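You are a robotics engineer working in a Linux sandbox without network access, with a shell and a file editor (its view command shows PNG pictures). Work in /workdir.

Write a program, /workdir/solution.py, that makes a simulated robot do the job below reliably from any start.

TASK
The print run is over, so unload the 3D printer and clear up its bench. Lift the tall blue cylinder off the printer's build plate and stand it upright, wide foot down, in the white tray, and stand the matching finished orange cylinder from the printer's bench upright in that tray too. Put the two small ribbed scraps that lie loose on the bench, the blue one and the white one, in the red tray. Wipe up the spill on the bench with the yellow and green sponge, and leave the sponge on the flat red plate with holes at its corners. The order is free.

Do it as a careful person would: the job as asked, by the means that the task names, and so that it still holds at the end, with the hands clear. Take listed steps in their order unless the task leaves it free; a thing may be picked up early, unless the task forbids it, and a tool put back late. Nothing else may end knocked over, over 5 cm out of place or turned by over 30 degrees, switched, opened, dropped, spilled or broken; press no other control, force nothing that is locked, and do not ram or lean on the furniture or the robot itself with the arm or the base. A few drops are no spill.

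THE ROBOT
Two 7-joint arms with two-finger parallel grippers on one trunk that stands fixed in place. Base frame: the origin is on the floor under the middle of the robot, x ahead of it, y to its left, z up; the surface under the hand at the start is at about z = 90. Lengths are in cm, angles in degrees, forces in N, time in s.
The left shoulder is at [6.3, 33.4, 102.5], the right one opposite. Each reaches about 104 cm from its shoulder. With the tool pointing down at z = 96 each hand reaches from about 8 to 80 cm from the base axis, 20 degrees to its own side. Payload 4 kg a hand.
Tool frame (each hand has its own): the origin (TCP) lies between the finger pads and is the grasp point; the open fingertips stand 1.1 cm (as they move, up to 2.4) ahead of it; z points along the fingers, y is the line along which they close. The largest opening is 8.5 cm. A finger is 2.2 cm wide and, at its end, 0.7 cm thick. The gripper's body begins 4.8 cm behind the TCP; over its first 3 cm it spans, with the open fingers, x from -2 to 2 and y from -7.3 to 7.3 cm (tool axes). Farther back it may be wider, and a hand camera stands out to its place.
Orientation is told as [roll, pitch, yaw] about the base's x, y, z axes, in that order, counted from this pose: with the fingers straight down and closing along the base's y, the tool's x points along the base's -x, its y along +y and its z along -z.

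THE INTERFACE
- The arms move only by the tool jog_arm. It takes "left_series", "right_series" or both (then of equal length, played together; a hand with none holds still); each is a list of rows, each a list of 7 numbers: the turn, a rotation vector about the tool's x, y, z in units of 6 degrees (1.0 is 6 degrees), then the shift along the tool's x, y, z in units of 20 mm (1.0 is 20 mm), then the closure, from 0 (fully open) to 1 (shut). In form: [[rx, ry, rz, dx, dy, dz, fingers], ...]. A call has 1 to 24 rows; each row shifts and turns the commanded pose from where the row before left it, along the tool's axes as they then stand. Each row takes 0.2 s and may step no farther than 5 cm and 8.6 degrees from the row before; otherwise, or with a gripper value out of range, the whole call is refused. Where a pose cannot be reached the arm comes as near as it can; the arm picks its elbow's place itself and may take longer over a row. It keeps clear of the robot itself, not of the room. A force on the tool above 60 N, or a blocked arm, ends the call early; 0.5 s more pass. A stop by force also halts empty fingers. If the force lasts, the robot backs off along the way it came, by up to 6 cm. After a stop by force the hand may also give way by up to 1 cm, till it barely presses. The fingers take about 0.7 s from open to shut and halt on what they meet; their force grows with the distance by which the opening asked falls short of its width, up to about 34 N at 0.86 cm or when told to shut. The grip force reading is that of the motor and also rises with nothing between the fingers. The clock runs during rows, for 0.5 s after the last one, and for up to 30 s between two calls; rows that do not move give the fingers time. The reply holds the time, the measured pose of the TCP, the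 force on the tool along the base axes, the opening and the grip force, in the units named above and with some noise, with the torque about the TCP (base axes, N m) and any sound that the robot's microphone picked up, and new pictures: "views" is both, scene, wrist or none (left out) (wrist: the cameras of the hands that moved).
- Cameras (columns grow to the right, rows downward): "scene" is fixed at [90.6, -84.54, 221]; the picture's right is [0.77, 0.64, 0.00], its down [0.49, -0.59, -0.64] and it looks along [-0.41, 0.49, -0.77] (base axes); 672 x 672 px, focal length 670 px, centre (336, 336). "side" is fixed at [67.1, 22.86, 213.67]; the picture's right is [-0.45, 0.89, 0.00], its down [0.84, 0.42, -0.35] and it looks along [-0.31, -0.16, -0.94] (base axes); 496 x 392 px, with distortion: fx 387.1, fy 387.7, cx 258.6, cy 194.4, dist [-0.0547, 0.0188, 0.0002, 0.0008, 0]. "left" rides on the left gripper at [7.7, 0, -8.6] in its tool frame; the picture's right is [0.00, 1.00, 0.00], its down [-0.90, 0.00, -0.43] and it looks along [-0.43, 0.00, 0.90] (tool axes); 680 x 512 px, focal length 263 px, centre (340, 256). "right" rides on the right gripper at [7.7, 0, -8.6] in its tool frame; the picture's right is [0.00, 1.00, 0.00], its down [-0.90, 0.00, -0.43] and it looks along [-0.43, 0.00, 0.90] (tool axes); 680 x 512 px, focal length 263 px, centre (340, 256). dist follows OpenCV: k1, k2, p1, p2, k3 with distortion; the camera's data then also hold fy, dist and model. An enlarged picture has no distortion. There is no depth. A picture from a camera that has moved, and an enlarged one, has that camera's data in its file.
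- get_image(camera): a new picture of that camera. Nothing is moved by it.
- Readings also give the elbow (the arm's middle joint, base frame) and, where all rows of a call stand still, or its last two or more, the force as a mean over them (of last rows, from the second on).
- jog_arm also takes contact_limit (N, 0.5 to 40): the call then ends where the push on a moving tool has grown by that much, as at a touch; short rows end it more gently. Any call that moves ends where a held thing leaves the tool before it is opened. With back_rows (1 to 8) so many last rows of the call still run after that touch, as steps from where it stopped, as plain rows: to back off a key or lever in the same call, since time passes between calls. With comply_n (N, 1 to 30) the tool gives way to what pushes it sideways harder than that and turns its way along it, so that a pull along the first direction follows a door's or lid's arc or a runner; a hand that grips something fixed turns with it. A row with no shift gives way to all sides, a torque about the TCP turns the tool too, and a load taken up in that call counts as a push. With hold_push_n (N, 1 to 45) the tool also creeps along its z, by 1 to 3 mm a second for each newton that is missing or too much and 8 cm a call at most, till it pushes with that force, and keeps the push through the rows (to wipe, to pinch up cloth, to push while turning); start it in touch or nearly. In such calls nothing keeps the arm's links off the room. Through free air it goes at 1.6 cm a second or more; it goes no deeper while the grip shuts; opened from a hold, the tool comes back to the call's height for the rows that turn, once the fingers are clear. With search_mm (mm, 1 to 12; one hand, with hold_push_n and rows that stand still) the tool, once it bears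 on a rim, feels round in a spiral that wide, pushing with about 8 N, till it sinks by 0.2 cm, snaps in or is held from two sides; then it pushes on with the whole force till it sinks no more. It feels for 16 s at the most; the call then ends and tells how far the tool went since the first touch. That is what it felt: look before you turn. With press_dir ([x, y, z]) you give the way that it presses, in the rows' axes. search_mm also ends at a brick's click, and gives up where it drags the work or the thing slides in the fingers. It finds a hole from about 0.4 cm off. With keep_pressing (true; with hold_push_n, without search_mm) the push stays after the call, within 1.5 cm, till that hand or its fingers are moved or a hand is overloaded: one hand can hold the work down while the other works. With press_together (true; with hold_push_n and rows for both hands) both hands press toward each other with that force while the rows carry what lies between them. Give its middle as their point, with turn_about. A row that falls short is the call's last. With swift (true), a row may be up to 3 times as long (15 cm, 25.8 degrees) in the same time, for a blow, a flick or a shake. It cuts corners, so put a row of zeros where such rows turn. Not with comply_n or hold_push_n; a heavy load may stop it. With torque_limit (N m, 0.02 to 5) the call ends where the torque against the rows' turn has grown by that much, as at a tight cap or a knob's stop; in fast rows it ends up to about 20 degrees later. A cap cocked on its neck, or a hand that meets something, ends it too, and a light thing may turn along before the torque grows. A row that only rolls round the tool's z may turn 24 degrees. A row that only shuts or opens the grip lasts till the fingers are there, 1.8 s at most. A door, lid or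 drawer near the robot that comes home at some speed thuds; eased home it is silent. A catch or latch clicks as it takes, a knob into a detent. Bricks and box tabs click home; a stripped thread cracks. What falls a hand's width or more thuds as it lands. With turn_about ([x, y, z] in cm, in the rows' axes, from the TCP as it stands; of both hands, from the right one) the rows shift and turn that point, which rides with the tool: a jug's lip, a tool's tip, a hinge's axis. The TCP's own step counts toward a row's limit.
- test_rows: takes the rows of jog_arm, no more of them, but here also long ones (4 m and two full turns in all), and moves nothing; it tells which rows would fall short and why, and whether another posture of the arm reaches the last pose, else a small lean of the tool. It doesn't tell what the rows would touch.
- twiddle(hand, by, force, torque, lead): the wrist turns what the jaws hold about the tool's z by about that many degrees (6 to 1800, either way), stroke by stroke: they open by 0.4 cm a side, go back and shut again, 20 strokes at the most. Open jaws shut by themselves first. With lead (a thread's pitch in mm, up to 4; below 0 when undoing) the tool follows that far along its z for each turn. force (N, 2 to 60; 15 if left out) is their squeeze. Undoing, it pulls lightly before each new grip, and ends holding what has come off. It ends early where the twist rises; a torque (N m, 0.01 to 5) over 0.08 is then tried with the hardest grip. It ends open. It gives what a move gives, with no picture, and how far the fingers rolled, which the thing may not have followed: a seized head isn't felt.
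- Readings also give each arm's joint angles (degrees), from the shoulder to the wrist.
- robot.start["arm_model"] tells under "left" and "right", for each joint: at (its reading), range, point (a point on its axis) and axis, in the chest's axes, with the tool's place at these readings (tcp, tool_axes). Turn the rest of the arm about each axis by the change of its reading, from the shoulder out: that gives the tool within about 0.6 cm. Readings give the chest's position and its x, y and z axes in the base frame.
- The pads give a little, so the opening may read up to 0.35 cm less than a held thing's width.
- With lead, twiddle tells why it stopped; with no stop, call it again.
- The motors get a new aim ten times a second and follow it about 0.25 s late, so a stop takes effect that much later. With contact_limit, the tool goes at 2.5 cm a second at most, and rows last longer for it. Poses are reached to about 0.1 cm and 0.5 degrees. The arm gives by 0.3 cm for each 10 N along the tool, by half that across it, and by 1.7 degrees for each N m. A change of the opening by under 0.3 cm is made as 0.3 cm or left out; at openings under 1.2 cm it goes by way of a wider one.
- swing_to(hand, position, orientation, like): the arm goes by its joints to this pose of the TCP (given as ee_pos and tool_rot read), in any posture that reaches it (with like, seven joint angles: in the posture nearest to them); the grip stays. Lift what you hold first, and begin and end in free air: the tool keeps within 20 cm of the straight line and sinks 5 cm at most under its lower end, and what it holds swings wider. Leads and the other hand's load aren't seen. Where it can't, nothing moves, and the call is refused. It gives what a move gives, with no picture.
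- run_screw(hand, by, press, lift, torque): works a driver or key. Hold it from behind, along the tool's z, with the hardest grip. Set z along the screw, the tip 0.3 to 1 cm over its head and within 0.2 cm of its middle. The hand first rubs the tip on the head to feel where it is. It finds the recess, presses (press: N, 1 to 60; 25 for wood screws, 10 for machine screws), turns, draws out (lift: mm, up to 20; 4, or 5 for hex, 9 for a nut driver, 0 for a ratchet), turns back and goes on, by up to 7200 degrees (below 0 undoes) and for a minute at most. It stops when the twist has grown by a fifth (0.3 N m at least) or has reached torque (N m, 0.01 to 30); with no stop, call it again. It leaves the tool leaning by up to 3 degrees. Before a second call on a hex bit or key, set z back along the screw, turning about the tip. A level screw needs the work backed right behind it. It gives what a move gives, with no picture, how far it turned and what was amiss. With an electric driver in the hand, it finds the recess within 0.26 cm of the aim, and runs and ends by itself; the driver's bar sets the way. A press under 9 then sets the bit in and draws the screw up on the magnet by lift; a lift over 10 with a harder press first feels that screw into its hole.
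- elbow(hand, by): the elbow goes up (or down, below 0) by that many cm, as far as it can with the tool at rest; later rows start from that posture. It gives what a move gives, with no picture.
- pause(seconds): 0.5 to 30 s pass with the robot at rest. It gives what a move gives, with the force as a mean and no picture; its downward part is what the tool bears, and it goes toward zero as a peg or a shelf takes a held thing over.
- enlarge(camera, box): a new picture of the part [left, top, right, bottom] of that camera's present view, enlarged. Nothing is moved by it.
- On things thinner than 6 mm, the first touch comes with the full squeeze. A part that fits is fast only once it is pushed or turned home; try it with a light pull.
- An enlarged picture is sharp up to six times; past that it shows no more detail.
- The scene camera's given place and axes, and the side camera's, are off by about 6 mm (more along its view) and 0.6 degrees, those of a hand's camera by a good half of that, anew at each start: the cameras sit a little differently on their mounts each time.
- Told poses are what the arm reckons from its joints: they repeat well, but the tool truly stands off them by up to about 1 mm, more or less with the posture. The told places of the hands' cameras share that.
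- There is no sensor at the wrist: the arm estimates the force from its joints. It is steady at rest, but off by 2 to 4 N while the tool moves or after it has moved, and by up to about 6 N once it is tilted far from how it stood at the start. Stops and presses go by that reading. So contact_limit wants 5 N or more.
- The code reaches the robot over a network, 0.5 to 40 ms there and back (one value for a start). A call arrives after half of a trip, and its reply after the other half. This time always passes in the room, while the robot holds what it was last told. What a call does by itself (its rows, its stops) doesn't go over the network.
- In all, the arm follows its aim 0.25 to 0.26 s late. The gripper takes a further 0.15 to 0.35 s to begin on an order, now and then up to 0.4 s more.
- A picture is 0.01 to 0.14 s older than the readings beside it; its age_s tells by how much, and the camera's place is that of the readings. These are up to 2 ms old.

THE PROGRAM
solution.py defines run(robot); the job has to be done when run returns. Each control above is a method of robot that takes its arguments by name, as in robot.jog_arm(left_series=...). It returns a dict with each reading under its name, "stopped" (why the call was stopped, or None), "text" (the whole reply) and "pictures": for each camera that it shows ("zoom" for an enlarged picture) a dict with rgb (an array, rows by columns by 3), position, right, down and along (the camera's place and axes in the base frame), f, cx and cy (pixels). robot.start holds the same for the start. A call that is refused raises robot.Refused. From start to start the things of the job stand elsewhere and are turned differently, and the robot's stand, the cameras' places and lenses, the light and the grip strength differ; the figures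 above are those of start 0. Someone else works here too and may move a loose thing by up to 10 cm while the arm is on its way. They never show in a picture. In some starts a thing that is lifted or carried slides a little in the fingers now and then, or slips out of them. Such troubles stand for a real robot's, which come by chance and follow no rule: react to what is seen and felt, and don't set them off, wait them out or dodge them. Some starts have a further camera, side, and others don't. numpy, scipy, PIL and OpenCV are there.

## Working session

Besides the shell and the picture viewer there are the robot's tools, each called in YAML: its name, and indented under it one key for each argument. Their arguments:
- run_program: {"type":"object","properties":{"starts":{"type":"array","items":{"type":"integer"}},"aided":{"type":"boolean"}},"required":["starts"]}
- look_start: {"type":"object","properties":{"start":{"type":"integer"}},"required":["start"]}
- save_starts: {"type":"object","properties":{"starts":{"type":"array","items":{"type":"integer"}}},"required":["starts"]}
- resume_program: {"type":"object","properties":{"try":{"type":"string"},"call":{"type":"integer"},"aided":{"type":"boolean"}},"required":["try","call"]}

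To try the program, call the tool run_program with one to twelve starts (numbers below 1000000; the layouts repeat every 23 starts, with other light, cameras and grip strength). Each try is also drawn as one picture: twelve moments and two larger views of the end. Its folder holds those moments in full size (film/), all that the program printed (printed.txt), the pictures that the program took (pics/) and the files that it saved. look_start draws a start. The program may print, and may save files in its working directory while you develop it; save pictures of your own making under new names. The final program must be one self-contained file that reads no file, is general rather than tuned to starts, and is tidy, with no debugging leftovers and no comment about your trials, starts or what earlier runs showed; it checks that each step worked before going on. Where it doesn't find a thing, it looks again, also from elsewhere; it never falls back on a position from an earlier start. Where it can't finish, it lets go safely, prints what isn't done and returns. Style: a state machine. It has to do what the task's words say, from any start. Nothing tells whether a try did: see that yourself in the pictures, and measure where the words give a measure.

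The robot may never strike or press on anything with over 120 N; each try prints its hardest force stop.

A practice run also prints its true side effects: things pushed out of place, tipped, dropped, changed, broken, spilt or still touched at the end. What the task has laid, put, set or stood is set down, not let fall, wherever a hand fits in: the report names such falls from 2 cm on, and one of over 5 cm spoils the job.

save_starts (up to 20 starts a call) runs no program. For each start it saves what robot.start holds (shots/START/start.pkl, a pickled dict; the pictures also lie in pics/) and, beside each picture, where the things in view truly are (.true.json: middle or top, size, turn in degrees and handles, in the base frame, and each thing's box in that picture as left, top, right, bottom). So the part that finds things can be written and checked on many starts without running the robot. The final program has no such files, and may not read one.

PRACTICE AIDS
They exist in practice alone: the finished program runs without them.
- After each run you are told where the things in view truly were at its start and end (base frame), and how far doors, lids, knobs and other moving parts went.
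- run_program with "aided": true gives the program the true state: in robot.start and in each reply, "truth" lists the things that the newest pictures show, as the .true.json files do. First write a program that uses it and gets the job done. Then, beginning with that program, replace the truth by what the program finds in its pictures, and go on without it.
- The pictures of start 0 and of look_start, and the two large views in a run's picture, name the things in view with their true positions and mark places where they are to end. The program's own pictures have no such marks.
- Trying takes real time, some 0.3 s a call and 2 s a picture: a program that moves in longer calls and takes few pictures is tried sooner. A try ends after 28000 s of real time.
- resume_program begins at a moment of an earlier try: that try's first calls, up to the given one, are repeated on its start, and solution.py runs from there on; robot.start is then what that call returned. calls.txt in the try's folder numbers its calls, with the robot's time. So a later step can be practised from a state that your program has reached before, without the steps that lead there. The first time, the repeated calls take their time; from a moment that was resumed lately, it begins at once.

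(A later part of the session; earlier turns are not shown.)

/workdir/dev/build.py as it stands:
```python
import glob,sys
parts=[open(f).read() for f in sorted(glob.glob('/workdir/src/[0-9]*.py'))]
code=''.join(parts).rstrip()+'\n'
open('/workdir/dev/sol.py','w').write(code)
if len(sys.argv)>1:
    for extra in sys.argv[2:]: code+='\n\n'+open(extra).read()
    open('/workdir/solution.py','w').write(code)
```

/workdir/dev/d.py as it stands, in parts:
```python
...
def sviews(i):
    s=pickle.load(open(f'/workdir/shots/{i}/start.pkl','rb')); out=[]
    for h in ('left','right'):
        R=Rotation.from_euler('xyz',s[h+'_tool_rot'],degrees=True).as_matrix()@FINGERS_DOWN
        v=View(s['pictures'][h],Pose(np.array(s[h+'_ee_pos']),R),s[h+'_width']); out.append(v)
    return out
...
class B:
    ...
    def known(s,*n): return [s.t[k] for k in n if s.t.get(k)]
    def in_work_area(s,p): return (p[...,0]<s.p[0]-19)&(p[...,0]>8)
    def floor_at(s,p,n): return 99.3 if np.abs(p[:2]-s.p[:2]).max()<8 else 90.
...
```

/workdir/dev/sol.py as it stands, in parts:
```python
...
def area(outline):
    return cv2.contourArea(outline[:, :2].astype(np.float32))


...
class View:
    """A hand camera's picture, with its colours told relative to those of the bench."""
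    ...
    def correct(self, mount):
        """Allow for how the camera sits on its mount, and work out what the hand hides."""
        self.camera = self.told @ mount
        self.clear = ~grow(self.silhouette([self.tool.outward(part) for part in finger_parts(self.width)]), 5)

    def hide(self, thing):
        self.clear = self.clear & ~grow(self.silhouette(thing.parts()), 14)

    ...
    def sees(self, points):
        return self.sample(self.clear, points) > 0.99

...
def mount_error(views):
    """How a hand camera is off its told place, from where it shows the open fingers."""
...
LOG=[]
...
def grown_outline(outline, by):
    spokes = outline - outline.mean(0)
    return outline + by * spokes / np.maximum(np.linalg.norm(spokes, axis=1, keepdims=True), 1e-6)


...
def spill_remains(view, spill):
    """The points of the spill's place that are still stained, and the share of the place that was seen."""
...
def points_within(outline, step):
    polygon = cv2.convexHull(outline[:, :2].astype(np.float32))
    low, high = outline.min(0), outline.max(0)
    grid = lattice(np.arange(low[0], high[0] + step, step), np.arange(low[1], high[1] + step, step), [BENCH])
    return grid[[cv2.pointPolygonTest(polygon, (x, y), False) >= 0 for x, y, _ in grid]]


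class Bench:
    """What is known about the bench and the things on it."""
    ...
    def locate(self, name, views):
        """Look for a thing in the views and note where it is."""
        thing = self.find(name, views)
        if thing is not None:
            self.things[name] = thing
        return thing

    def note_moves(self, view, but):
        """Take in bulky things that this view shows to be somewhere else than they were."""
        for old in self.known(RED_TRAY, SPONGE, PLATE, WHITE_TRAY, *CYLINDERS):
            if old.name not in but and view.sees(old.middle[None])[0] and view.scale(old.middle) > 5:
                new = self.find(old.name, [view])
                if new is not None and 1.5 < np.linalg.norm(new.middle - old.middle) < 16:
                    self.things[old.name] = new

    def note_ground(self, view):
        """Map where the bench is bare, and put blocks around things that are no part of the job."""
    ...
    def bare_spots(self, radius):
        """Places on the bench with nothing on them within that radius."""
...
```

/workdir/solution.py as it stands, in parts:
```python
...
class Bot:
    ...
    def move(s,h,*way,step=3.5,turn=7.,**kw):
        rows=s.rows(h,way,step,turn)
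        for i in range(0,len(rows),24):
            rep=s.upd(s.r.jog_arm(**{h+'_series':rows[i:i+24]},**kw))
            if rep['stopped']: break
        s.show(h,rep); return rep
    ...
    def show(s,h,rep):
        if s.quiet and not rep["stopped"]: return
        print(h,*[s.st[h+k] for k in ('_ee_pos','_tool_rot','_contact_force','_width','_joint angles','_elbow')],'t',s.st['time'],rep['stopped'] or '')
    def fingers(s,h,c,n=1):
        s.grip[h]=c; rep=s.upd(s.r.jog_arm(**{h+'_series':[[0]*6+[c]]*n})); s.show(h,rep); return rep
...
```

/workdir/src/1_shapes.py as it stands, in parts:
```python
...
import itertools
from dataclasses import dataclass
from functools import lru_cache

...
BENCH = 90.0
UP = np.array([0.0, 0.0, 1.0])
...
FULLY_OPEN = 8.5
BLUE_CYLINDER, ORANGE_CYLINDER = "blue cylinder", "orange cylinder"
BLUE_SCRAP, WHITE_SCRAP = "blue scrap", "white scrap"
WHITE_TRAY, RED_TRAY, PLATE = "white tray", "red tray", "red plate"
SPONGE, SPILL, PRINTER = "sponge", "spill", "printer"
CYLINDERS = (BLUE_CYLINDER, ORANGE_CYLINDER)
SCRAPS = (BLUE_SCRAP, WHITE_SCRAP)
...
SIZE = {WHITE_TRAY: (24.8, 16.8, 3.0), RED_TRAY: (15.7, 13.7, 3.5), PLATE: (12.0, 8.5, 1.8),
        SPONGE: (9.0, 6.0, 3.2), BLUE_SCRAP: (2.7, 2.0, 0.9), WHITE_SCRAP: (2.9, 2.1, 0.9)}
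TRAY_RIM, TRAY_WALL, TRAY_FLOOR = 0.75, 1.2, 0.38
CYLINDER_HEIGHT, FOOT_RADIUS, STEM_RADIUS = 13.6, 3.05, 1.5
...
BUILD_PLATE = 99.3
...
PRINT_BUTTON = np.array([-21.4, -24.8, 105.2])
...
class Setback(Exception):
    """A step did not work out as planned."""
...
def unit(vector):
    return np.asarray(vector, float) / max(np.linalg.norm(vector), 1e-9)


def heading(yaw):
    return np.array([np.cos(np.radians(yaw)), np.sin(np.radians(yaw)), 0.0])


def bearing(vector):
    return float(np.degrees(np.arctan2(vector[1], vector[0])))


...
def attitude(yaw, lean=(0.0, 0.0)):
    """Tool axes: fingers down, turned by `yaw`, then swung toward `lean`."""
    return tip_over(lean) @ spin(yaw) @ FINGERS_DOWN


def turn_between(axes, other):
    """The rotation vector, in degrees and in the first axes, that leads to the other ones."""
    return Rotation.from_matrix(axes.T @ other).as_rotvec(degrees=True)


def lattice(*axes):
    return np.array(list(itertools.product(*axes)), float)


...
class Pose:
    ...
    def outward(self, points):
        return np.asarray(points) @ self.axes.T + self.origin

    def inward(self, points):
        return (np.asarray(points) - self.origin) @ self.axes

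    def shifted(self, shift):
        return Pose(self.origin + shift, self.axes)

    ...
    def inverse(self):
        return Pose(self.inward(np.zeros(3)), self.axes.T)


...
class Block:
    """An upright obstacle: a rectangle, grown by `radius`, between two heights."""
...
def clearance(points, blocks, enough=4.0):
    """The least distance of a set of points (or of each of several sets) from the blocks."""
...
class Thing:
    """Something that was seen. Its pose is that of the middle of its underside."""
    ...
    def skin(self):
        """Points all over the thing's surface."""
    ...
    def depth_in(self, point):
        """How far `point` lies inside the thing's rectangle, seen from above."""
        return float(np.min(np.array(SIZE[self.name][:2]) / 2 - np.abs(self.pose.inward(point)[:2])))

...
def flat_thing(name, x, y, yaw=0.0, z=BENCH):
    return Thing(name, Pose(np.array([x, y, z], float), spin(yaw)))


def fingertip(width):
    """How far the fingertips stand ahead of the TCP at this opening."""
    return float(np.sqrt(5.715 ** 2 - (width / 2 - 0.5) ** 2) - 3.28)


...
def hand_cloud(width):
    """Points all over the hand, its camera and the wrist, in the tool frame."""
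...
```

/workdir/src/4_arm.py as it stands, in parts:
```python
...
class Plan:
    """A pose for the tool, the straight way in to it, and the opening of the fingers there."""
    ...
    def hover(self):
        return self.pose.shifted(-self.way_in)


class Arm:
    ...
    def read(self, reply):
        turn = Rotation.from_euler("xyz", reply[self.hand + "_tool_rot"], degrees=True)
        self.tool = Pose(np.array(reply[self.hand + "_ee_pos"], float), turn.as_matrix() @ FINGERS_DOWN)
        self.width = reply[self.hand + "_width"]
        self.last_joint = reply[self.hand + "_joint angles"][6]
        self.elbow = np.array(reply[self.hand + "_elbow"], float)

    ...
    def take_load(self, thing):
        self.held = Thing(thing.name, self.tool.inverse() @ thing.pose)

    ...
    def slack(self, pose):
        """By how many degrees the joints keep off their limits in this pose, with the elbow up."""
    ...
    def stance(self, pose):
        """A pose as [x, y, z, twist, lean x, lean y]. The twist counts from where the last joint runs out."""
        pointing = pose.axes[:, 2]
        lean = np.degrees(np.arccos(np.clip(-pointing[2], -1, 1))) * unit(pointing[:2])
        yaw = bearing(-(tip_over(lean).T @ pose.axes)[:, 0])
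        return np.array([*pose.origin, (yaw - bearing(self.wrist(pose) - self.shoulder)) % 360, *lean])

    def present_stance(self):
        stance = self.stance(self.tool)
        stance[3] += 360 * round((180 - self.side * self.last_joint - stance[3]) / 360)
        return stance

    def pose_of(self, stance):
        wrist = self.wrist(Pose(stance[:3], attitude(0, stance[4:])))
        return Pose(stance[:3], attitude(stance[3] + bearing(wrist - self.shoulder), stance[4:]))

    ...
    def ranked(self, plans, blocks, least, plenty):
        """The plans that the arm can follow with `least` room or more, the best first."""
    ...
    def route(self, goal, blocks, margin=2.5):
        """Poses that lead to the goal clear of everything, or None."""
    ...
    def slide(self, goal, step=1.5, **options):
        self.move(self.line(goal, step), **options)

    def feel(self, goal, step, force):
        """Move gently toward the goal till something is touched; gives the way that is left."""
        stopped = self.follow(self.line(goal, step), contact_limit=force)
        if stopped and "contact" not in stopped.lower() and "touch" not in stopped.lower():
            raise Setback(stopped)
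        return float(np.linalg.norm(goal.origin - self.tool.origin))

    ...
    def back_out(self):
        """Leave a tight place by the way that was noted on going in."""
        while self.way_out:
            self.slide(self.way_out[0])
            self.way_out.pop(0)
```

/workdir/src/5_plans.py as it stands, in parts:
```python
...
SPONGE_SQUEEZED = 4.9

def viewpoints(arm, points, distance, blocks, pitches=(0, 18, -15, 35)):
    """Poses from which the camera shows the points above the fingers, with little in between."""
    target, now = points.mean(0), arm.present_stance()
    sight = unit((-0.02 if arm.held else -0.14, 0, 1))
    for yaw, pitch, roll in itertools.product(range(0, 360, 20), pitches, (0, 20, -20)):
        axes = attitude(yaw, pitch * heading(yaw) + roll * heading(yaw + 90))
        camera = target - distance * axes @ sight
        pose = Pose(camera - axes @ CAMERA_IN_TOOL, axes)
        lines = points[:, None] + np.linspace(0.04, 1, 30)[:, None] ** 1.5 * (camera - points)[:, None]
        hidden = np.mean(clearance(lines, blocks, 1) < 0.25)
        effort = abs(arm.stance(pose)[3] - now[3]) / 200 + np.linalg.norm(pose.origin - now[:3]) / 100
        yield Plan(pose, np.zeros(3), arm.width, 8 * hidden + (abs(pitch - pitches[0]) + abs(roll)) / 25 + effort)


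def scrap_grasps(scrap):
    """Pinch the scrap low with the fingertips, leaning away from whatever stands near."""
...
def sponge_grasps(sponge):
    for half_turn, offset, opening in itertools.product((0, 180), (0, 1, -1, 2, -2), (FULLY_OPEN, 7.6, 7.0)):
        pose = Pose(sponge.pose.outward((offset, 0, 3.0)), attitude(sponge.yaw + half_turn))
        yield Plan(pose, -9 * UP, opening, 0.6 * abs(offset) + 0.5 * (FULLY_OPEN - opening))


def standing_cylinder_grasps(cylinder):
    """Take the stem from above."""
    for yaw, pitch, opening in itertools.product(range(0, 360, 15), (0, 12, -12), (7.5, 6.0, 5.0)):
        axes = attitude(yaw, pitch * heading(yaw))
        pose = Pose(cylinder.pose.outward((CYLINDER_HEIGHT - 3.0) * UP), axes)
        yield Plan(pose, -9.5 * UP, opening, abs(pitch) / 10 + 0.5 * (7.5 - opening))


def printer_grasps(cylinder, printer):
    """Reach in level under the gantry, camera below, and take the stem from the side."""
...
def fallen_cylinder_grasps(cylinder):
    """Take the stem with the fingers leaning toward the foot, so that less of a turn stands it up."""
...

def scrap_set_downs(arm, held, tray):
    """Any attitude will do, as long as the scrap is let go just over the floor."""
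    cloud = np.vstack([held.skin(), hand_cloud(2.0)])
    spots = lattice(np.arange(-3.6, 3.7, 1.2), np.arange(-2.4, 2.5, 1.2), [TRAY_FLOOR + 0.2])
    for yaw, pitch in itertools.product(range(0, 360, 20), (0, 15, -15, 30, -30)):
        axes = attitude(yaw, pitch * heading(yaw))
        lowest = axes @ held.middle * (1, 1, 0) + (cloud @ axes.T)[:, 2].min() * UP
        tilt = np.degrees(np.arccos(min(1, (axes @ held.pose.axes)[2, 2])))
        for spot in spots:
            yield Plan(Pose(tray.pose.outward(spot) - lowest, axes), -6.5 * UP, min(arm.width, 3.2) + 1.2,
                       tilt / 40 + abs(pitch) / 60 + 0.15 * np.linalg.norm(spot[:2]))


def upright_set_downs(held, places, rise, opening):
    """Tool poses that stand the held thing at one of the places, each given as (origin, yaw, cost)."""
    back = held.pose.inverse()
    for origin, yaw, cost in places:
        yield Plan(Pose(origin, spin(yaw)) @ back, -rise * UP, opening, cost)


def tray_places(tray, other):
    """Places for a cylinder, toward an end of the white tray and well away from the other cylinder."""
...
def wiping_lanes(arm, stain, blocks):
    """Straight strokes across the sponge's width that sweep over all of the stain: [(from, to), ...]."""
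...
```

```bash
cd /workdir; cat > src/6_job.py <<'E'
# ---------------------------------------------------------------------------- the job

CHORES = {WHITE_SCRAP: RED_TRAY, BLUE_SCRAP: RED_TRAY, SPONGE: PLATE,
          BLUE_CYLINDER: WHITE_TRAY, ORANGE_CYLINDER: WHITE_TRAY}
MOST_TRIES, MOST_WIPES, MOST_INSPECTIONS = 9, 6, 3
LOOK_FROM = {WHITE_TRAY: 38, RED_TRAY: 32, PLATE: 31, SPONGE: 29, SPILL: 31, BLUE_SCRAP: 28, WHITE_SCRAP: 28,
             BLUE_CYLINDER: 32, ORANGE_CYLINDER: 32}
UNKNOWN_ROOM = [Block(np.array([100.0, 0.0]), 0, (48, 200), 0, 200), Block(np.array([60.0, 0.0]), 0, (45, 200), 0, 106)]


class State(Enum):
    SURVEY = auto()
    CHOOSE = auto()
    FIND = auto()
    REACH = auto()
    GRIP = auto()
    WIPE = auto()
    CARRY = auto()
    SET_DOWN = auto()
    CHECK = auto()
    RECOVER = auto()
    INSPECT = auto()
    FINISH = auto()
    END = auto()


class Job:
    """The state machine: each state is the method of its name, and gives the next state."""

    def __init__(self, robot):
        self.arms = [Arm(robot, hand) for hand in ("right", "left")]
        self.first_views = {arm: View(robot.start["pictures"][arm.hand], arm.tool, arm.width)
                            for arm in self.arms if arm.hand in robot.start["pictures"]}
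        self.bench = Bench()
        self.arm, self.name, self.plan = self.arms[0], None, None
        self.done, self.tries = set(), Counter()
        self.wiped = False

    def run(self):
        state = State.SURVEY
        while state is not State.END:
            try:
                state = getattr(self, state.name.lower())()
            except Setback as setback:
                print(f"{state.name.lower()} ({self.name}): {setback}")
                state = State.END if state is State.FINISH else State.RECOVER
        self.report()

    # -- states

    def survey(self):
        """Look over the bench with both hands, find the printer, then the rest."""
        self.tries[State.SURVEY] += 1
        views = [view for arm in self.arms for view in self.look_around(arm)]
        if not self.find_the_printer(views):
            raise Setback("the printer is nowhere to be seen")
        for name in (RED_TRAY, SPONGE, PLATE, WHITE_TRAY, *CYLINDERS, SPILL, *SCRAPS):
            self.bench.locate(name, views)
        for view in views:
            self.bench.note_ground(view)
        return State.CHOOSE

    def choose(self):
        """Take the chores in turn; one that keeps failing waits till the others have been tried."""
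        waiting = [name for name in CHORES if name not in self.done and self.tries[name] < MOST_TRIES]
        if not waiting:
            return State.INSPECT
        self.name = min(waiting, key=lambda name: self.tries[name] // 3)
        return State.FIND

    def find(self):
        """Look closely at where the thing is to go, and then at the thing."""
        needs_wiping = self.name == SPONGE and not self.wiped and self.tries[SPILL] == 0
        if needs_wiping and not self.sight(SPILL):
            self.tries[SPILL] = MOST_WIPES
        for name in (CHORES[self.name], self.name):
            if not self.sight(name):
                self.tries[self.name] += 2
                raise Setback(f"the {name} is nowhere to be seen")
        if self.in_place(self.name) and not self.wants_wiping():
            self.done.add(self.name)
            return State.CHOOSE
        return State.REACH

    def reach(self):
        """Choose the arm and the grasp, and bring the hand to the start of its way in."""
        thing = self.bench.things[self.name]
        blocks = self.bench.blocks(but=self.name) + [MAST]
        least, plenty = (0.1, 0.8) if self.name in SCRAPS or self.in_printer(thing) else (0.25, 1.5)
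        grasps = list(self.grasps(thing))
        options = [(not self.delivers(arm, plan, thing), plan.cost + self.stretch(arm, thing.middle) / 25, arm, plan)
                   for arm in self.arms for plan in itertools.islice(arm.ranked(grasps, blocks, least, plenty), 5)]
        for _, _, arm, plan in sorted(options, key=lambda option: option[:2]):
            self.take_turn(arm)
            arm.fingers(plan.opening)
            if self.go(arm, plan.hover):
                self.plan = plan
                return State.GRIP
        raise Setback("there is no clear way to grasp it")

    def grip(self):
        """Go in, watching that the thing is still there, close the fingers and lift."""
        arm, plan = self.arm, self.plan
        thing = self.bench.things[self.name]
        arm.way_out = [plan.hover]
        self.follow_thing(thing)
        if self.name in CYLINDERS:
            arm.slide(plan.pose.shifted(-6.2 * unit(plan.way_in)), contact_limit=10)
            self.follow_thing(thing)
        arm.slide(plan.pose.shifted(-1.5 * unit(plan.way_in)), contact_limit=8)
        if arm.feel(plan.pose, 0.3, 7) > 0.35:
            raise Setback("the hand met something on its way in")
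        arm.fingers(SPONGE_SQUEEZED if self.name == SPONGE else 0)
        arm.take_load(self.bench.things.pop(self.name))
        arm.held.pose.origin[1] -= self.off_centre(arm.held)
        if not self.width_fits(arm):
            raise Setback(f"the fingers closed to {arm.width} cm")
        lift = 0.8 * UP if self.in_printer(thing) else np.zeros(3)
        arm.way_out = [arm.tool.shifted(lift), plan.hover.shifted(lift)]
        arm.back_out()
        if not self.holds(arm):
            raise Setback("it is not in the hand")
        return State.WIPE if self.wants_wiping() else State.CARRY

    def wipe(self):
        """Rub the sponge over what is left of the spill, then look whether it is gone."""
        arm, spill = self.arm, self.bench.things[SPILL]
        self.tries[SPILL] += 1
        stain = points_within(grown_outline(spill.outline, 0.7), 0.7)
        for start, end in wiping_lanes(arm, stain, self.obstacles(arm)):
            self.stroke(arm, start, end)
        view = self.look_at([arm], spill.outline, LOOK_FROM[SPILL])
        if view is None:
            raise Setback("there is no place to see the spill from")
        self.wiped = self.is_clean(view)
        return State.WIPE if self.wants_wiping() else State.CARRY

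    def carry(self):
        """Bring the thing over its place, and see that this place has not moved meanwhile."""
        arm, goal = self.arm, self.bench.things[CHORES[self.name]]
        giving_up = self.tries[self.name] >= MOST_TRIES
        if giving_up or not self.bring_to(arm, self.set_downs(arm, arm.held, goal)):
            if not self.bring_to(arm, self.resting_places(arm, goal)):
                raise Setback("there is no clear place to set it down")
            return State.SET_DOWN
        view = self.look(arm)
        if not view.sees(goal.skin()).mean() > 0.5:
            return State.SET_DOWN
        seen = self.bench.locate(goal.name, [view])
        if seen is None and not self.sight(goal.name, [arm]):
            raise Setback(f"the {goal.name} is nowhere to be seen")
        if seen is None or moved(goal, seen) > 1.2:
            self.tries[self.name] += 0.5
            return State.CARRY
        return State.SET_DOWN

    def set_down(self):
        """Lower the thing till it bears on what is below, let go and rise clear of it."""
        arm, plan = self.arm, self.plan
        arm.way_out = [plan.hover]
        load = Thing(self.name, plan.pose @ arm.held.pose)
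        floor = self.bench.floor_at(load.middle, self.name)
        rest = plan.pose if self.name in SCRAPS else plan.pose.shifted((floor - load.skin()[:, 2].min()) * UP)
        overshoot = 0.0 if self.name in SCRAPS else 0.8
        left = arm.feel(rest.shifted(1.2 * UP), 1.0, 7)
        early = left + 1.2 if left > 0.3 else arm.feel(rest.shifted(-overshoot * UP), 0.12, 5.5) - overshoot
        if early > 1.1:
            raise Setback(f"it met something {early:.1f} cm above its place")
        self.let_go(arm, plan.opening)
        return State.CHECK

    def check(self):
        """Look at what was set down."""
        if self.sight(self.name) and self.in_place(self.name) and not self.wants_wiping():
            self.done.add(self.name)
        else:
            self.tries[self.name] += 1
        return State.CHOOSE

    def recover(self):
        """After a setback: see whether the hand still holds the thing, and get back into the open."""
        if self.name is None:
            return State.SURVEY if self.tries[State.SURVEY] < 3 else State.FINISH
        arm = self.arm
        self.tries[self.name] += 1
        if self.tries[self.name] > MOST_TRIES + 4:
            return State.FINISH
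        if arm.held is not None and not self.holds(arm):
            lost = arm.load()
            arm.held = None
            if lost.name in CYLINDERS:
                arm.fingers(self.plan.opening)
            self.bench.things[lost.name] = self.dropped(lost)
        way_out, arm.way_out = arm.way_out, []
        for pose in way_out:
            arm.slide(pose)
        if arm.held is None:
            return State.CHOOSE
        return State.WIPE if self.wants_wiping() else State.CARRY

    def inspect(self):
        """See that everything is still where it was put, and reopen any chore that does not hold."""
        self.tries[State.INSPECT] += 1
        before = set(self.done)
        for goal in (WHITE_TRAY, RED_TRAY, PLATE):
            names = [name for name in before if CHORES[name] == goal]
            view = self.look_closely(goal, self.arms) if names else None
            for name in names:
                found = view is not None and self.bench.locate(name, [view]) is not None
                if not (found and self.in_place(name)):
                    self.done.discard(name)
        for spill in self.bench.known(SPILL) if self.wiped else ():
            view = self.look_at(self.arms, spill.outline, LOOK_FROM[SPILL])
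            if view is not None and not self.is_clean(view):
                self.wiped = False
                self.done.discard(SPONGE)
        again = self.done != before and self.tries[State.INSPECT] < MOST_INSPECTIONS
        return State.CHOOSE if again else State.FINISH

    def finish(self):
        """Put down anything still held, and take both hands clear."""
        for arm in self.arms:
            if arm.held is not None:
                arm.feel(arm.tool.shifted((BENCH - arm.load().skin()[:, 2].min()) * UP), 0.3, 6)
                self.let_go(arm, min(arm.width + 2.5, FULLY_OPEN))
        for arm in self.arms:
            self.park(arm)
        return State.END

    def report(self):
        missing = [f"the {name} is not {'on' if goal == PLATE else 'in'} the {goal}"
                   for name, goal in CHORES.items() if name not in self.done]
        missing += [] if self.wiped else ["the spill is not wiped up"]
        print("Not done: " + "; ".join(missing) + "." if missing else "The job is done.")

    # -- getting about

    def other(self, arm):
        return self.arms[1 - self.arms.index(arm)]

    def obstacles(self, arm):
        room = [] if PRINTER in self.bench.things else UNKNOWN_ROOM
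        return self.bench.blocks() + room + self.other(arm).blocks() + [MAST]

    @staticmethod
    def stretch(arm, point):
        return float(np.linalg.norm((point - arm.shoulder)[:2]))

    def go(self, arm, pose):
        poses = arm.route(pose, self.obstacles(arm))
        if poses is not None:
            arm.move(poses)
        return poses is not None

    def park(self, arm):
        if arm.side * arm.tool.origin[1] > 50 and arm.tool.origin[2] > 120:
            return
        twist = np.clip(arm.present_stance()[3], 35, 325)
        if not any(self.go(arm, arm.pose_of(np.array([x, arm.side * y, 124, twist, 0, 0]))) for x, y in ((23, 58), (32, 54))):
            raise Setback(f"the {arm.hand} hand cannot get out of the way")

    def take_turn(self, arm):
        """Make this the working arm, with the other one out of its way."""
        if self.other(arm).held is None:
            self.park(self.other(arm))
        self.arm = arm

    # -- looking

    def look(self, arm):
        """A picture from the hand; what it holds is measured anew and then left out of account."""
        view = arm.look()
        if arm.held is not None:
            if arm.held.name not in SCRAPS:
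                seen = find_in_hand(view, arm.load())
                if seen is not None:
                    arm.take_load(seen)
            view.hide(arm.load())
        return view

    def look_around(self, arm):
        """Pictures of the middle of the bench and of this arm's side; they also calibrate its camera."""
        views = []
        for x, y, yaw in ((35, 14, 0), (33, 45, 45), (30, 58, 85)):
            if self.go(arm, Pose(np.array([x, arm.side * y, 125.0]), attitude(arm.side * yaw))):
                views.append(arm.look())
        if not views:
            raise Setback("the hand cannot get over the bench")
        arm.mount = mount_error(views + [view for owner, view in self.first_views.items() if owner is arm])
        for view in views:
            view.correct(arm.mount)
        return views

    def find_the_printer(self, views):
        """Find the printer's buttons, looking along the bench if need be, and then look at them closely."""
        found = self.bench.locate(PRINTER, views)
        for y in (-20, -45, -65, 10, 35):
            if found is None:
                view = self.look_at(self.arms, np.array([[62.0, y, PRINT_BUTTON[2]]]), 48, (45, 35, 55))
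                found = view and self.bench.locate(PRINTER, [view])
        if found is None:
            return False
        buttons = found.pose.outward(PRINT_BUTTON + lattice([-2], (0, -6), [0]))
        view = self.look_at(self.arms, buttons, 27, (40, 30, 50))
        if view is not None:
            self.bench.locate(PRINTER, [view])
        return True

    def look_at(self, arms, points, distance, pitches=(0, 18, -15, 35), but=None):
        """A view of the points from the nearest of these arms that can get one, or None."""
        sights = self.bench.blocks(but)
        room = self.bench.blocks() + [MAST] + ([] if PRINTER in self.bench.things else UNKNOWN_ROOM)
        for arm in sorted(arms, key=lambda arm: self.stretch(arm, points.mean(0)) - 14 * (arm is self.arm)):
            plans = arm.ranked(viewpoints(arm, points, distance, sights, pitches), room, 2.0, 3.5)
            for plan in itertools.islice(plans, 4):
                self.take_turn(arm)
                if self.go(arm, plan.pose):
                    return self.look(arm)
        return None

    def look_closely(self, name, arms):
        """Look at where the thing was last seen; gives the view if it shows the thing."""
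        for _ in range(2):
            old = self.bench.things[name]
            if self.in_printer(old):
                view = self.look_at(arms, old.skin()[::7], 44, (62, 55, 70), but=name)
            else:
                view = self.look_at(arms, landmarks(old), LOOK_FROM[name], but=name)
            if view is None:
                return None
            self.bench.note_moves(view, but=[name])
            new = self.bench.locate(name, [view])
            if new is None:
                return None
            self.bench.note_ground(view)
            if name == RED_TRAY:
                self.bench.litter = find_litter(view, new)
            if np.linalg.norm(new.middle - old.middle) < 5:
                break
        return view

    def sight(self, name, arms=None):
        """Get a close look at the thing, searching the bench for it if it is not where it was."""
        arms, printer = arms or self.arms, self.bench.things[PRINTER].pose.origin
        if name == BLUE_CYLINDER and name not in self.bench.things:
            self.bench.things[name] = flat_thing(name, *printer[:2], 0, BUILD_PLATE)
        places = [thing.middle * (1, 1, 0) for thing in self.bench.known(name)]
        if places and self.look_closely(name, arms):
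            return True
        grid = [printer + (x, y, 0) for x in (-25, -46) for y in (-12, 12, -38, 38, -64)]
        grid.sort(key=lambda point: np.linalg.norm(point - (places or [printer])[0]))
        for place in [place for place in places if self.bench.in_work_area(place)] + grid:
            view = self.look_at(arms, place + lattice((-2, 2), (-2, 2), [BENCH + 0.5]), 40)
            if view is not None:
                self.bench.note_moves(view, but=[name])
                if self.bench.locate(name, [view]) and self.look_closely(name, arms):
                    return True
        return False

    def follow_thing(self, thing):
        """Look once more at the thing about to be grasped, and aim at where it is now."""
        arm, plan = self.arm, self.plan
        view, old = self.look(arm), self.bench.things[thing.name]
        blocks = self.bench.blocks(but=thing.name)
        in_sight = thing.name not in SCRAPS or hidden_share(view.camera.origin, landmarks(old), blocks) < 0.1
        new = self.bench.find(thing.name, [view])
        if new is None and not in_sight:
            return
        if new is None:
            raise Setback("it is no longer there")
        if moved(old, new) > (1.3 if in_sight else 2.0):
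            self.bench.things[thing.name] = new
            raise Setback("it has been moved")
        aimed = Plan(plan.pose.shifted(new.middle - old.middle), plan.way_in, plan.opening, plan.cost)
        if in_sight and arm.room(aimed, blocks, 0, 1) > min(0.3, arm.room(plan, blocks, 0, 1) - 0.05):
            self.bench.things[thing.name], plan.pose = new, aimed.pose

    def is_clean(self, view):
        remains, seen = spill_remains(view, self.bench.things[SPILL])
        return seen > 0.9 and len(remains) < 2

    # -- judging

    def wants_wiping(self):
        return self.name == SPONGE and not self.wiped and self.tries[SPILL] < MOST_WIPES

    @staticmethod
    def in_printer(thing):
        return thing.name in CYLINDERS and thing.upright and thing.pose.origin[2] > BUILD_PLATE - 1

    def in_place(self, name):
        thing, goal = self.bench.things[name], self.bench.things[CHORES[name]]
        if name in CYLINDERS:
            return thing.upright and goal.depth_in(thing.pose.origin) > FOOT_RADIUS + TRAY_WALL - 0.4
        return goal.depth_in(thing.middle) > (3.0 if name == SPONGE else TRAY_WALL + 0.3)

    @staticmethod
    def width_fits(arm):
        low, high = (4.0, 6.5) if arm.held.name == SPONGE else (2.4, 4.2) if arm.held.name in CYLINDERS else (0.6, 3.4)
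        return low < arm.width < high

    def holds(self, arm):
        """Rigid things show by the opening; the sponge has to be seen between the fingers."""
        arm.read(arm.robot.pause(seconds=0.5))
        if not self.width_fits(arm) or arm.held.name != SPONGE:
            return self.width_fits(arm)
        seen = find_in_hand(arm.look(), arm.load())
        if seen is not None:
            arm.take_load(seen)
        return seen is not None

    @staticmethod
    def off_centre(held):
        """How far the fingers push the thing aside as they close on it."""
        if held.name in CYLINDERS:
            return held.pose.outward(held.pose.inward(np.zeros(3))[2] * UP)[1]
        return held.middle[1]

    def dropped(self, thing):
        """The first place to look for a thing that has left the hand."""
        return flat_thing(thing.name, *thing.middle[:2], thing.yaw, self.bench.floor_at(thing.middle, thing.name))

    # -- handling

    def grasps(self, thing):
        if thing.name in SCRAPS:
            return scrap_grasps(thing)
        if thing.name == SPONGE:
            return sponge_grasps(thing)
        if self.in_printer(thing):
            return printer_grasps(thing, self.bench.things[PRINTER])
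        return standing_cylinder_grasps(thing) if thing.upright else fallen_cylinder_grasps(thing)

    def set_downs(self, arm, held, goal):
        if held.name in SCRAPS:
            spots = lattice(np.arange(-3.6, 3.7, 1.2), np.arange(-2.4, 2.5, 1.2), [TRAY_FLOOR])
            return scrap_set_downs(held, [(goal.pose.outward(spot), 0.15 * np.linalg.norm(spot)) for spot in spots],
                                   min(arm.width, 3.2) + 1.2)
        if held.name == SPONGE:
            top = goal.pose.outward(SIZE[PLATE][2] * UP)
            places = [(top, goal.yaw + half_turn + askew, abs(askew) / 8) for half_turn in (0, 180) for askew in (0, 10, -10, 20, -20)]
            return upright_set_downs(held, places, 4.0, 7.6)
        others = [thing for thing in self.bench.known(*CYLINDERS) if thing.name != held.name]
        return upright_set_downs(held, tray_places(goal, others), 5.0, 6.0)

    def resting_places(self, arm, goal):
        """Bare places on the bench, near the goal, where the thing can wait for a better grasp."""
        spots = self.bench.bare_spots(2.5 if self.name in SCRAPS else 5.5)
        costs = [(np.linalg.norm(spot - goal.middle) + np.linalg.norm(spot - arm.tool.origin)) / 25 for spot in spots]
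        nearest = sorted(zip(spots, costs), key=lambda pair: pair[1])[:90]
        if self.name in SCRAPS:
            return scrap_set_downs(arm.held, nearest[:20], arm.width + 1.5)
        places = [(spot, yaw, cost) for spot, cost in nearest for yaw in range(0, 360, 12)]
        return upright_set_downs(arm.held, places, 5.0, 7.6 if self.name == SPONGE else 6.0)

    def delivers(self, arm, plan, thing):
        """Whether the arm, with this grasp, reaches everywhere that the thing has to go."""
        held = Thing(thing.name, plan.pose.inverse() @ thing.pose)
        errands = [self.set_downs(arm, held, self.bench.things[CHORES[thing.name]])]
        if self.wants_wiping():
            middle = self.bench.things[SPILL].middle
            errands.append(upright_set_downs(held, [(middle, yaw, 0) for yaw in range(0, 360, 30)], 0, 0))
        return all(any(arm.slack(option.pose) > 12 for option in options) for options in errands)

    def bring_to(self, arm, plans):
        least, plenty = (0.15, 0.8) if self.name in SCRAPS else (0.7, 1.5)
        for plan in itertools.islice(arm.ranked(plans, self.obstacles(arm), least, plenty), 8):
            if self.go(arm, plan.hover):
                self.plan = plan
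                return True
        return False

    def let_go(self, arm, opening):
        """Open the fingers and rise till they are above the thing."""
        thing = arm.load()
        arm.held = None
        arm.fingers(opening)
        self.bench.things[thing.name] = self.dropped(thing)
        rise = max(thing.skin()[:, 2].max(), BENCH + 3.5) + 3.0 - arm.tool.outward(fingertip(opening) * UP)[2]
        arm.way_out = [arm.tool.shifted(rise * UP)]
        arm.back_out()

    def stroke(self, arm, start, end):
        """Press the sponge on the bench at one end of a lane, and rub to the other end and back."""
        if not self.go(arm, start.shifted(3.0 * UP)):
            return
        arm.way_out = [arm.tool]
        arm.slide(start.shifted(1.0 * UP), contact_limit=7)
        arm.feel(start.shifted(-0.7 * UP), 0.15, 5)
        for target in (end, start):
            arm.way_out = [Pose(((start.origin + end.origin) / 2) + 3.0 * UP, start.axes)]
            level = target.shifted((arm.tool.origin[2] - target.origin[2]) * UP)
            arm.slide(level, 1.0, hold_push_n=6)
        arm.way_out = [start.shifted(3.0 * UP)]
        arm.back_out()


def run(robot):
    Job(robot).run()
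E
python3 - <<'E'
s=open('/workdir/src/1_shapes.py').read()
s=s.replace("from dataclasses import dataclass\n","from collections import Counter\nfrom dataclasses import dataclass\nfrom enum import Enum, auto\n")
s=s.replace('''def fingertip(''','''def moved(old, new):
    """How far any part of a thing is from where it was, as far as its shape lets one tell."""
    if old.name in SCRAPS:
        return float(np.linalg.norm(new.middle - old.middle))
    if old.name in CYLINDERS:
        ends = [np.zeros(3), CYLINDER_HEIGHT * UP]
        return float(np.linalg.norm(new.pose.outward(ends) - old.pose.outward(ends), axis=1).max())
    turn = np.radians((new.yaw - old.yaw + 90) % 180 - 90)
    return float(np.linalg.norm((new.middle - old.middle)[:2]) + abs(turn) * SIZE[old.name][1] / 2)


def fingertip(''')
open('/workdir/src/1_shapes.py','w').write(s)
s=open('/workdir/src/5_plans.py').read()
s=s.replace('''def viewpoints(''','''def landmarks(thing):
    """A few points of a thing that a view of it should show."""
    if thing.name == SPILL:
        return thing.outline
    if thing.name in CYLINDERS:
        return thing.pose.outward([3 * UP, CYLINDER_HEIGHT * UP])
    length, width, height = SIZE[thing.name]
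    return thing.pose.outward(lattice((-0.5, 0, 0.5), (-0.5, 0, 0.5), [1]) * (length, width, height))


def hidden_share(camera, points, blocks):
    """The share of the points that the blocks hide from a camera."""
    lines = points[:, None] + np.linspace(0.1, 1, 36)[:, None] ** 2 * (camera - points)[:, None]
    return float(np.mean(clearance(lines, blocks, 1) < 0.1))


def viewpoints(''')
s=s.replace('''        lines = points[:, None] + np.linspace(0.04, 1, 30)[:, None] ** 1.5 * (camera - points)[:, None]
        hidden = np.mean(clearance(lines, blocks, 1) < 0.25)
''','''        hidden = hidden_share(camera, points, blocks)
''')
a=s.index("def scrap_set_downs"); b=s.index("def upright_set_downs")
s=s[:a]+'''def scrap_set_downs(held, places, opening):
    """Any attitude will do, as long as the scrap is let go just over one of the places, each (point, cost)."""
    cloud = np.vstack([held.skin(), hand_cloud(2.0)])
    for yaw, pitch in itertools.product(range(0, 360, 20), (0, 15, -15, 30, -30)):
        axes = attitude(yaw, pitch * heading(yaw))
        lowest = axes @ held.middle * (1, 1, 0) + ((cloud @ axes.T)[:, 2].min() - 0.2) * UP
        tilt = np.degrees(np.arccos(min(1, (axes @ held.pose.axes)[2, 2])))
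        for point, cost in places:
            yield Plan(Pose(point - lowest, axes), -6.5 * UP, opening, cost + tilt / 40 + abs(pitch) / 60)


'''+s[b:]
open('/workdir/src/5_plans.py','w').write(s)
E
cat > dev/debug.py <<'E'
import time as _time, pickle as _pk
_LOGF=open('log.txt','w')
def _log(*a):
    _LOGF.write(' '.join(str(x) for x in a)+'\n'); _LOGF.flush()
np.set_printoptions(precision=2,suppress=True,linewidth=200)
_VIEWS=[]
def _wrap(cls,name,after):
    f=getattr(cls,name)
    def g(self,*a,**k):
        t=_time.process_time(); r=f(self,*a,**k); after(self,r,_time.process_time()-t,*a,**k); return r
    setattr(cls,name,g)
def _desc(t): return 'None' if t is None else f'{t.pose.origin} yaw {t.yaw:.0f}'+('' if t.upright else f' axis {t.pose.axes[:,2]}')+(f' area {area(t.outline):.1f}' if t.outline is not None else '')
def _state(name):
    f=getattr(Job,name)
    def g(self):
        _log('==',name.upper(),self.name,f'call {_N[0]} cpu {_time.process_time():.0f}')
        try: return f(self)
        except Setback as e: _log('!! SETBACK',e); raise
        finally:
            _pk.dump(dict(views=_VIEWS),open('views.pkl','wb'))
    setattr(Job,name,g)
for _s in State:
    if _s is not State.END: _state(_s.name.lower())
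def _found(self,r,t,name,views):
    _log('  find',name,_desc(r),'|',str([np.round(x,2) if isinstance(x,float) else x for x in LOG[-1:]]).replace('np.float64','').replace('array','')[:150]); LOG.clear()
_wrap(Bench,'find',_found)
def _looked(self,r,t):
    _log(f' look {_N[0]:03d}_{self.hand}',self.present_stance().round(),'w',self.width)
    _VIEWS.append(dict(n=_N[0],hand=self.hand,width=self.width,mount=None if self.mount is None else (self.mount.origin,self.mount.axes),held=None if self.held is None else (self.held.name,self.held.pose.origin,self.held.pose.axes)))
_wrap(Arm,'look',_looked)
_wrap(Arm,'route',lambda self,r,t,goal,*a,**k: (r is None or t>1.5) and _log('  route',self.hand,self.stance(goal).round(),r and len(r),f'{t:.1f}s'))
_wrap(Arm,'jog',lambda self,r,t,rows,**k: r and _log('  stop',r,self.tool.origin,'w',self.width))
_wrap(Arm,'feel',lambda self,r,t,*a: _log('  feel left',round(r,2),self.tool.origin))
_wrap(Arm,'fingers',lambda self,r,t,o: _log('  fingers',round(o,2),self.width))
_wrap(Job,'reach',lambda self,r,t: _log('  grasp',self.arm.hand,self.arm.stance(self.plan.pose),'open',round(self.plan.opening,2),'room',np.round(self.arm.room(self.plan,self.bench.blocks(self.name),0,3),2),f'{t:.1f}s'))
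_wrap(Job,'bring_to',lambda self,r,t,arm,p: _log('  place',r and (arm.stance(self.plan.pose),np.round(arm.room(self.plan,self.obstacles(arm),0,3),2)),f'{t:.1f}s'))
_wrap(Job,'look_around',lambda self,r,t,arm: _log('  mount',arm.mount.origin,round(bearing(arm.mount.axes[:,0]),2)))
_wrap(Job,'survey',lambda self,r,t: _log('  clutter',[(b.centre.round().tolist(),np.round(b.half,1).tolist()) for b in self.bench.clutter]))
_wrap(Job,'stroke',lambda self,r,t,arm,a,b: _log('  stroke',a.origin,b.origin))
_wrap(Job,'is_clean',lambda self,r,t,v: _log('  clean',r,LOG[-1:]))
_fih=find_in_hand
def find_in_hand(view,thing):
    r=_fih(view,thing); _log('  in hand',r and (view.tool.inward(r.middle)-view.tool.inward(thing.middle),turn_between(view.tool.axes.T@thing.pose.axes,view.tool.axes.T@r.pose.axes).round()),np.round(LOG[-1],2)); return r
_fl=find_litter
def find_litter(view,tray):
    r=_fl(view,tray); _log('  litter',[(b.centre.round(1).tolist(),np.round(b.half,1).tolist()) for b in r]); return r
_N=[0]
class _Robot:
    def __init__(s,r): s._r=r
    def __getattr__(s,n):
        f=getattr(s._r,n)
        if n in('start','Refused'): return f
        def g(**k):
            _N[0]+=1; r=f(**k)
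            if n=='test_rows' and 'fall short' in r['text']: _log('  test:',r['text'][:200].replace('\n',' '))
            return r
        return g
def run(robot):
    Job(_Robot(robot)).run()
E
python3 dev/build.py x dev/debug.py; python3 -c "import ast;ast.parse(open('solution.py').read())"; python3 -m pyflakes dev/sol.py 2>&1 | head
cat > dev/t2.py <<'E'
from d import *
class Rb: pass
r=Rb(); r.start=pickle.load(open('shots/0/start.pkl','rb'))
for h in ('left','right'):
    a=Arm(r,h); print(a.shoulder,a.present_stance(),a.slack(a.tool),r.start[h+'_joint angles'])
    print([round(a.slack(Pose(np.array([78,7,109.8]),attitude(y,86*heading(y))))) for y in (-40,-20,-10,0,10,20)])
    print([round(a.slack(a.pose_of(np.array([35,0,100,t,0,0])))) for t in (0,10,20,90,180,340,355)])
E
python3 dev/t2.py
```

```text
python3.13: No module named pyflakes
[  6.3   33.46 102.48] [ 35.95  10.95 119.35  37.04  -0.    -0.1 ] 25.055151496168804 [33.6, 8.8, -3.1, 69.8, 0.4, 101.4, 143.4]
[31, -11, 11, 32, 42, 49]
[-12, -2, 8, 55, 55, 8, -7]
[  6.28 -33.45 102.48] [ 32.58 -18.82 122.96 330.91   0.     0.  ] 15.38625124703674 [31.7, 0.1, 3.9, 72.6, 0.0, 107.3, 152.2]
[-34, 29, 45, 37, 30, 11]
[-12, -2, 8, 55, 55, 8, -7]
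```

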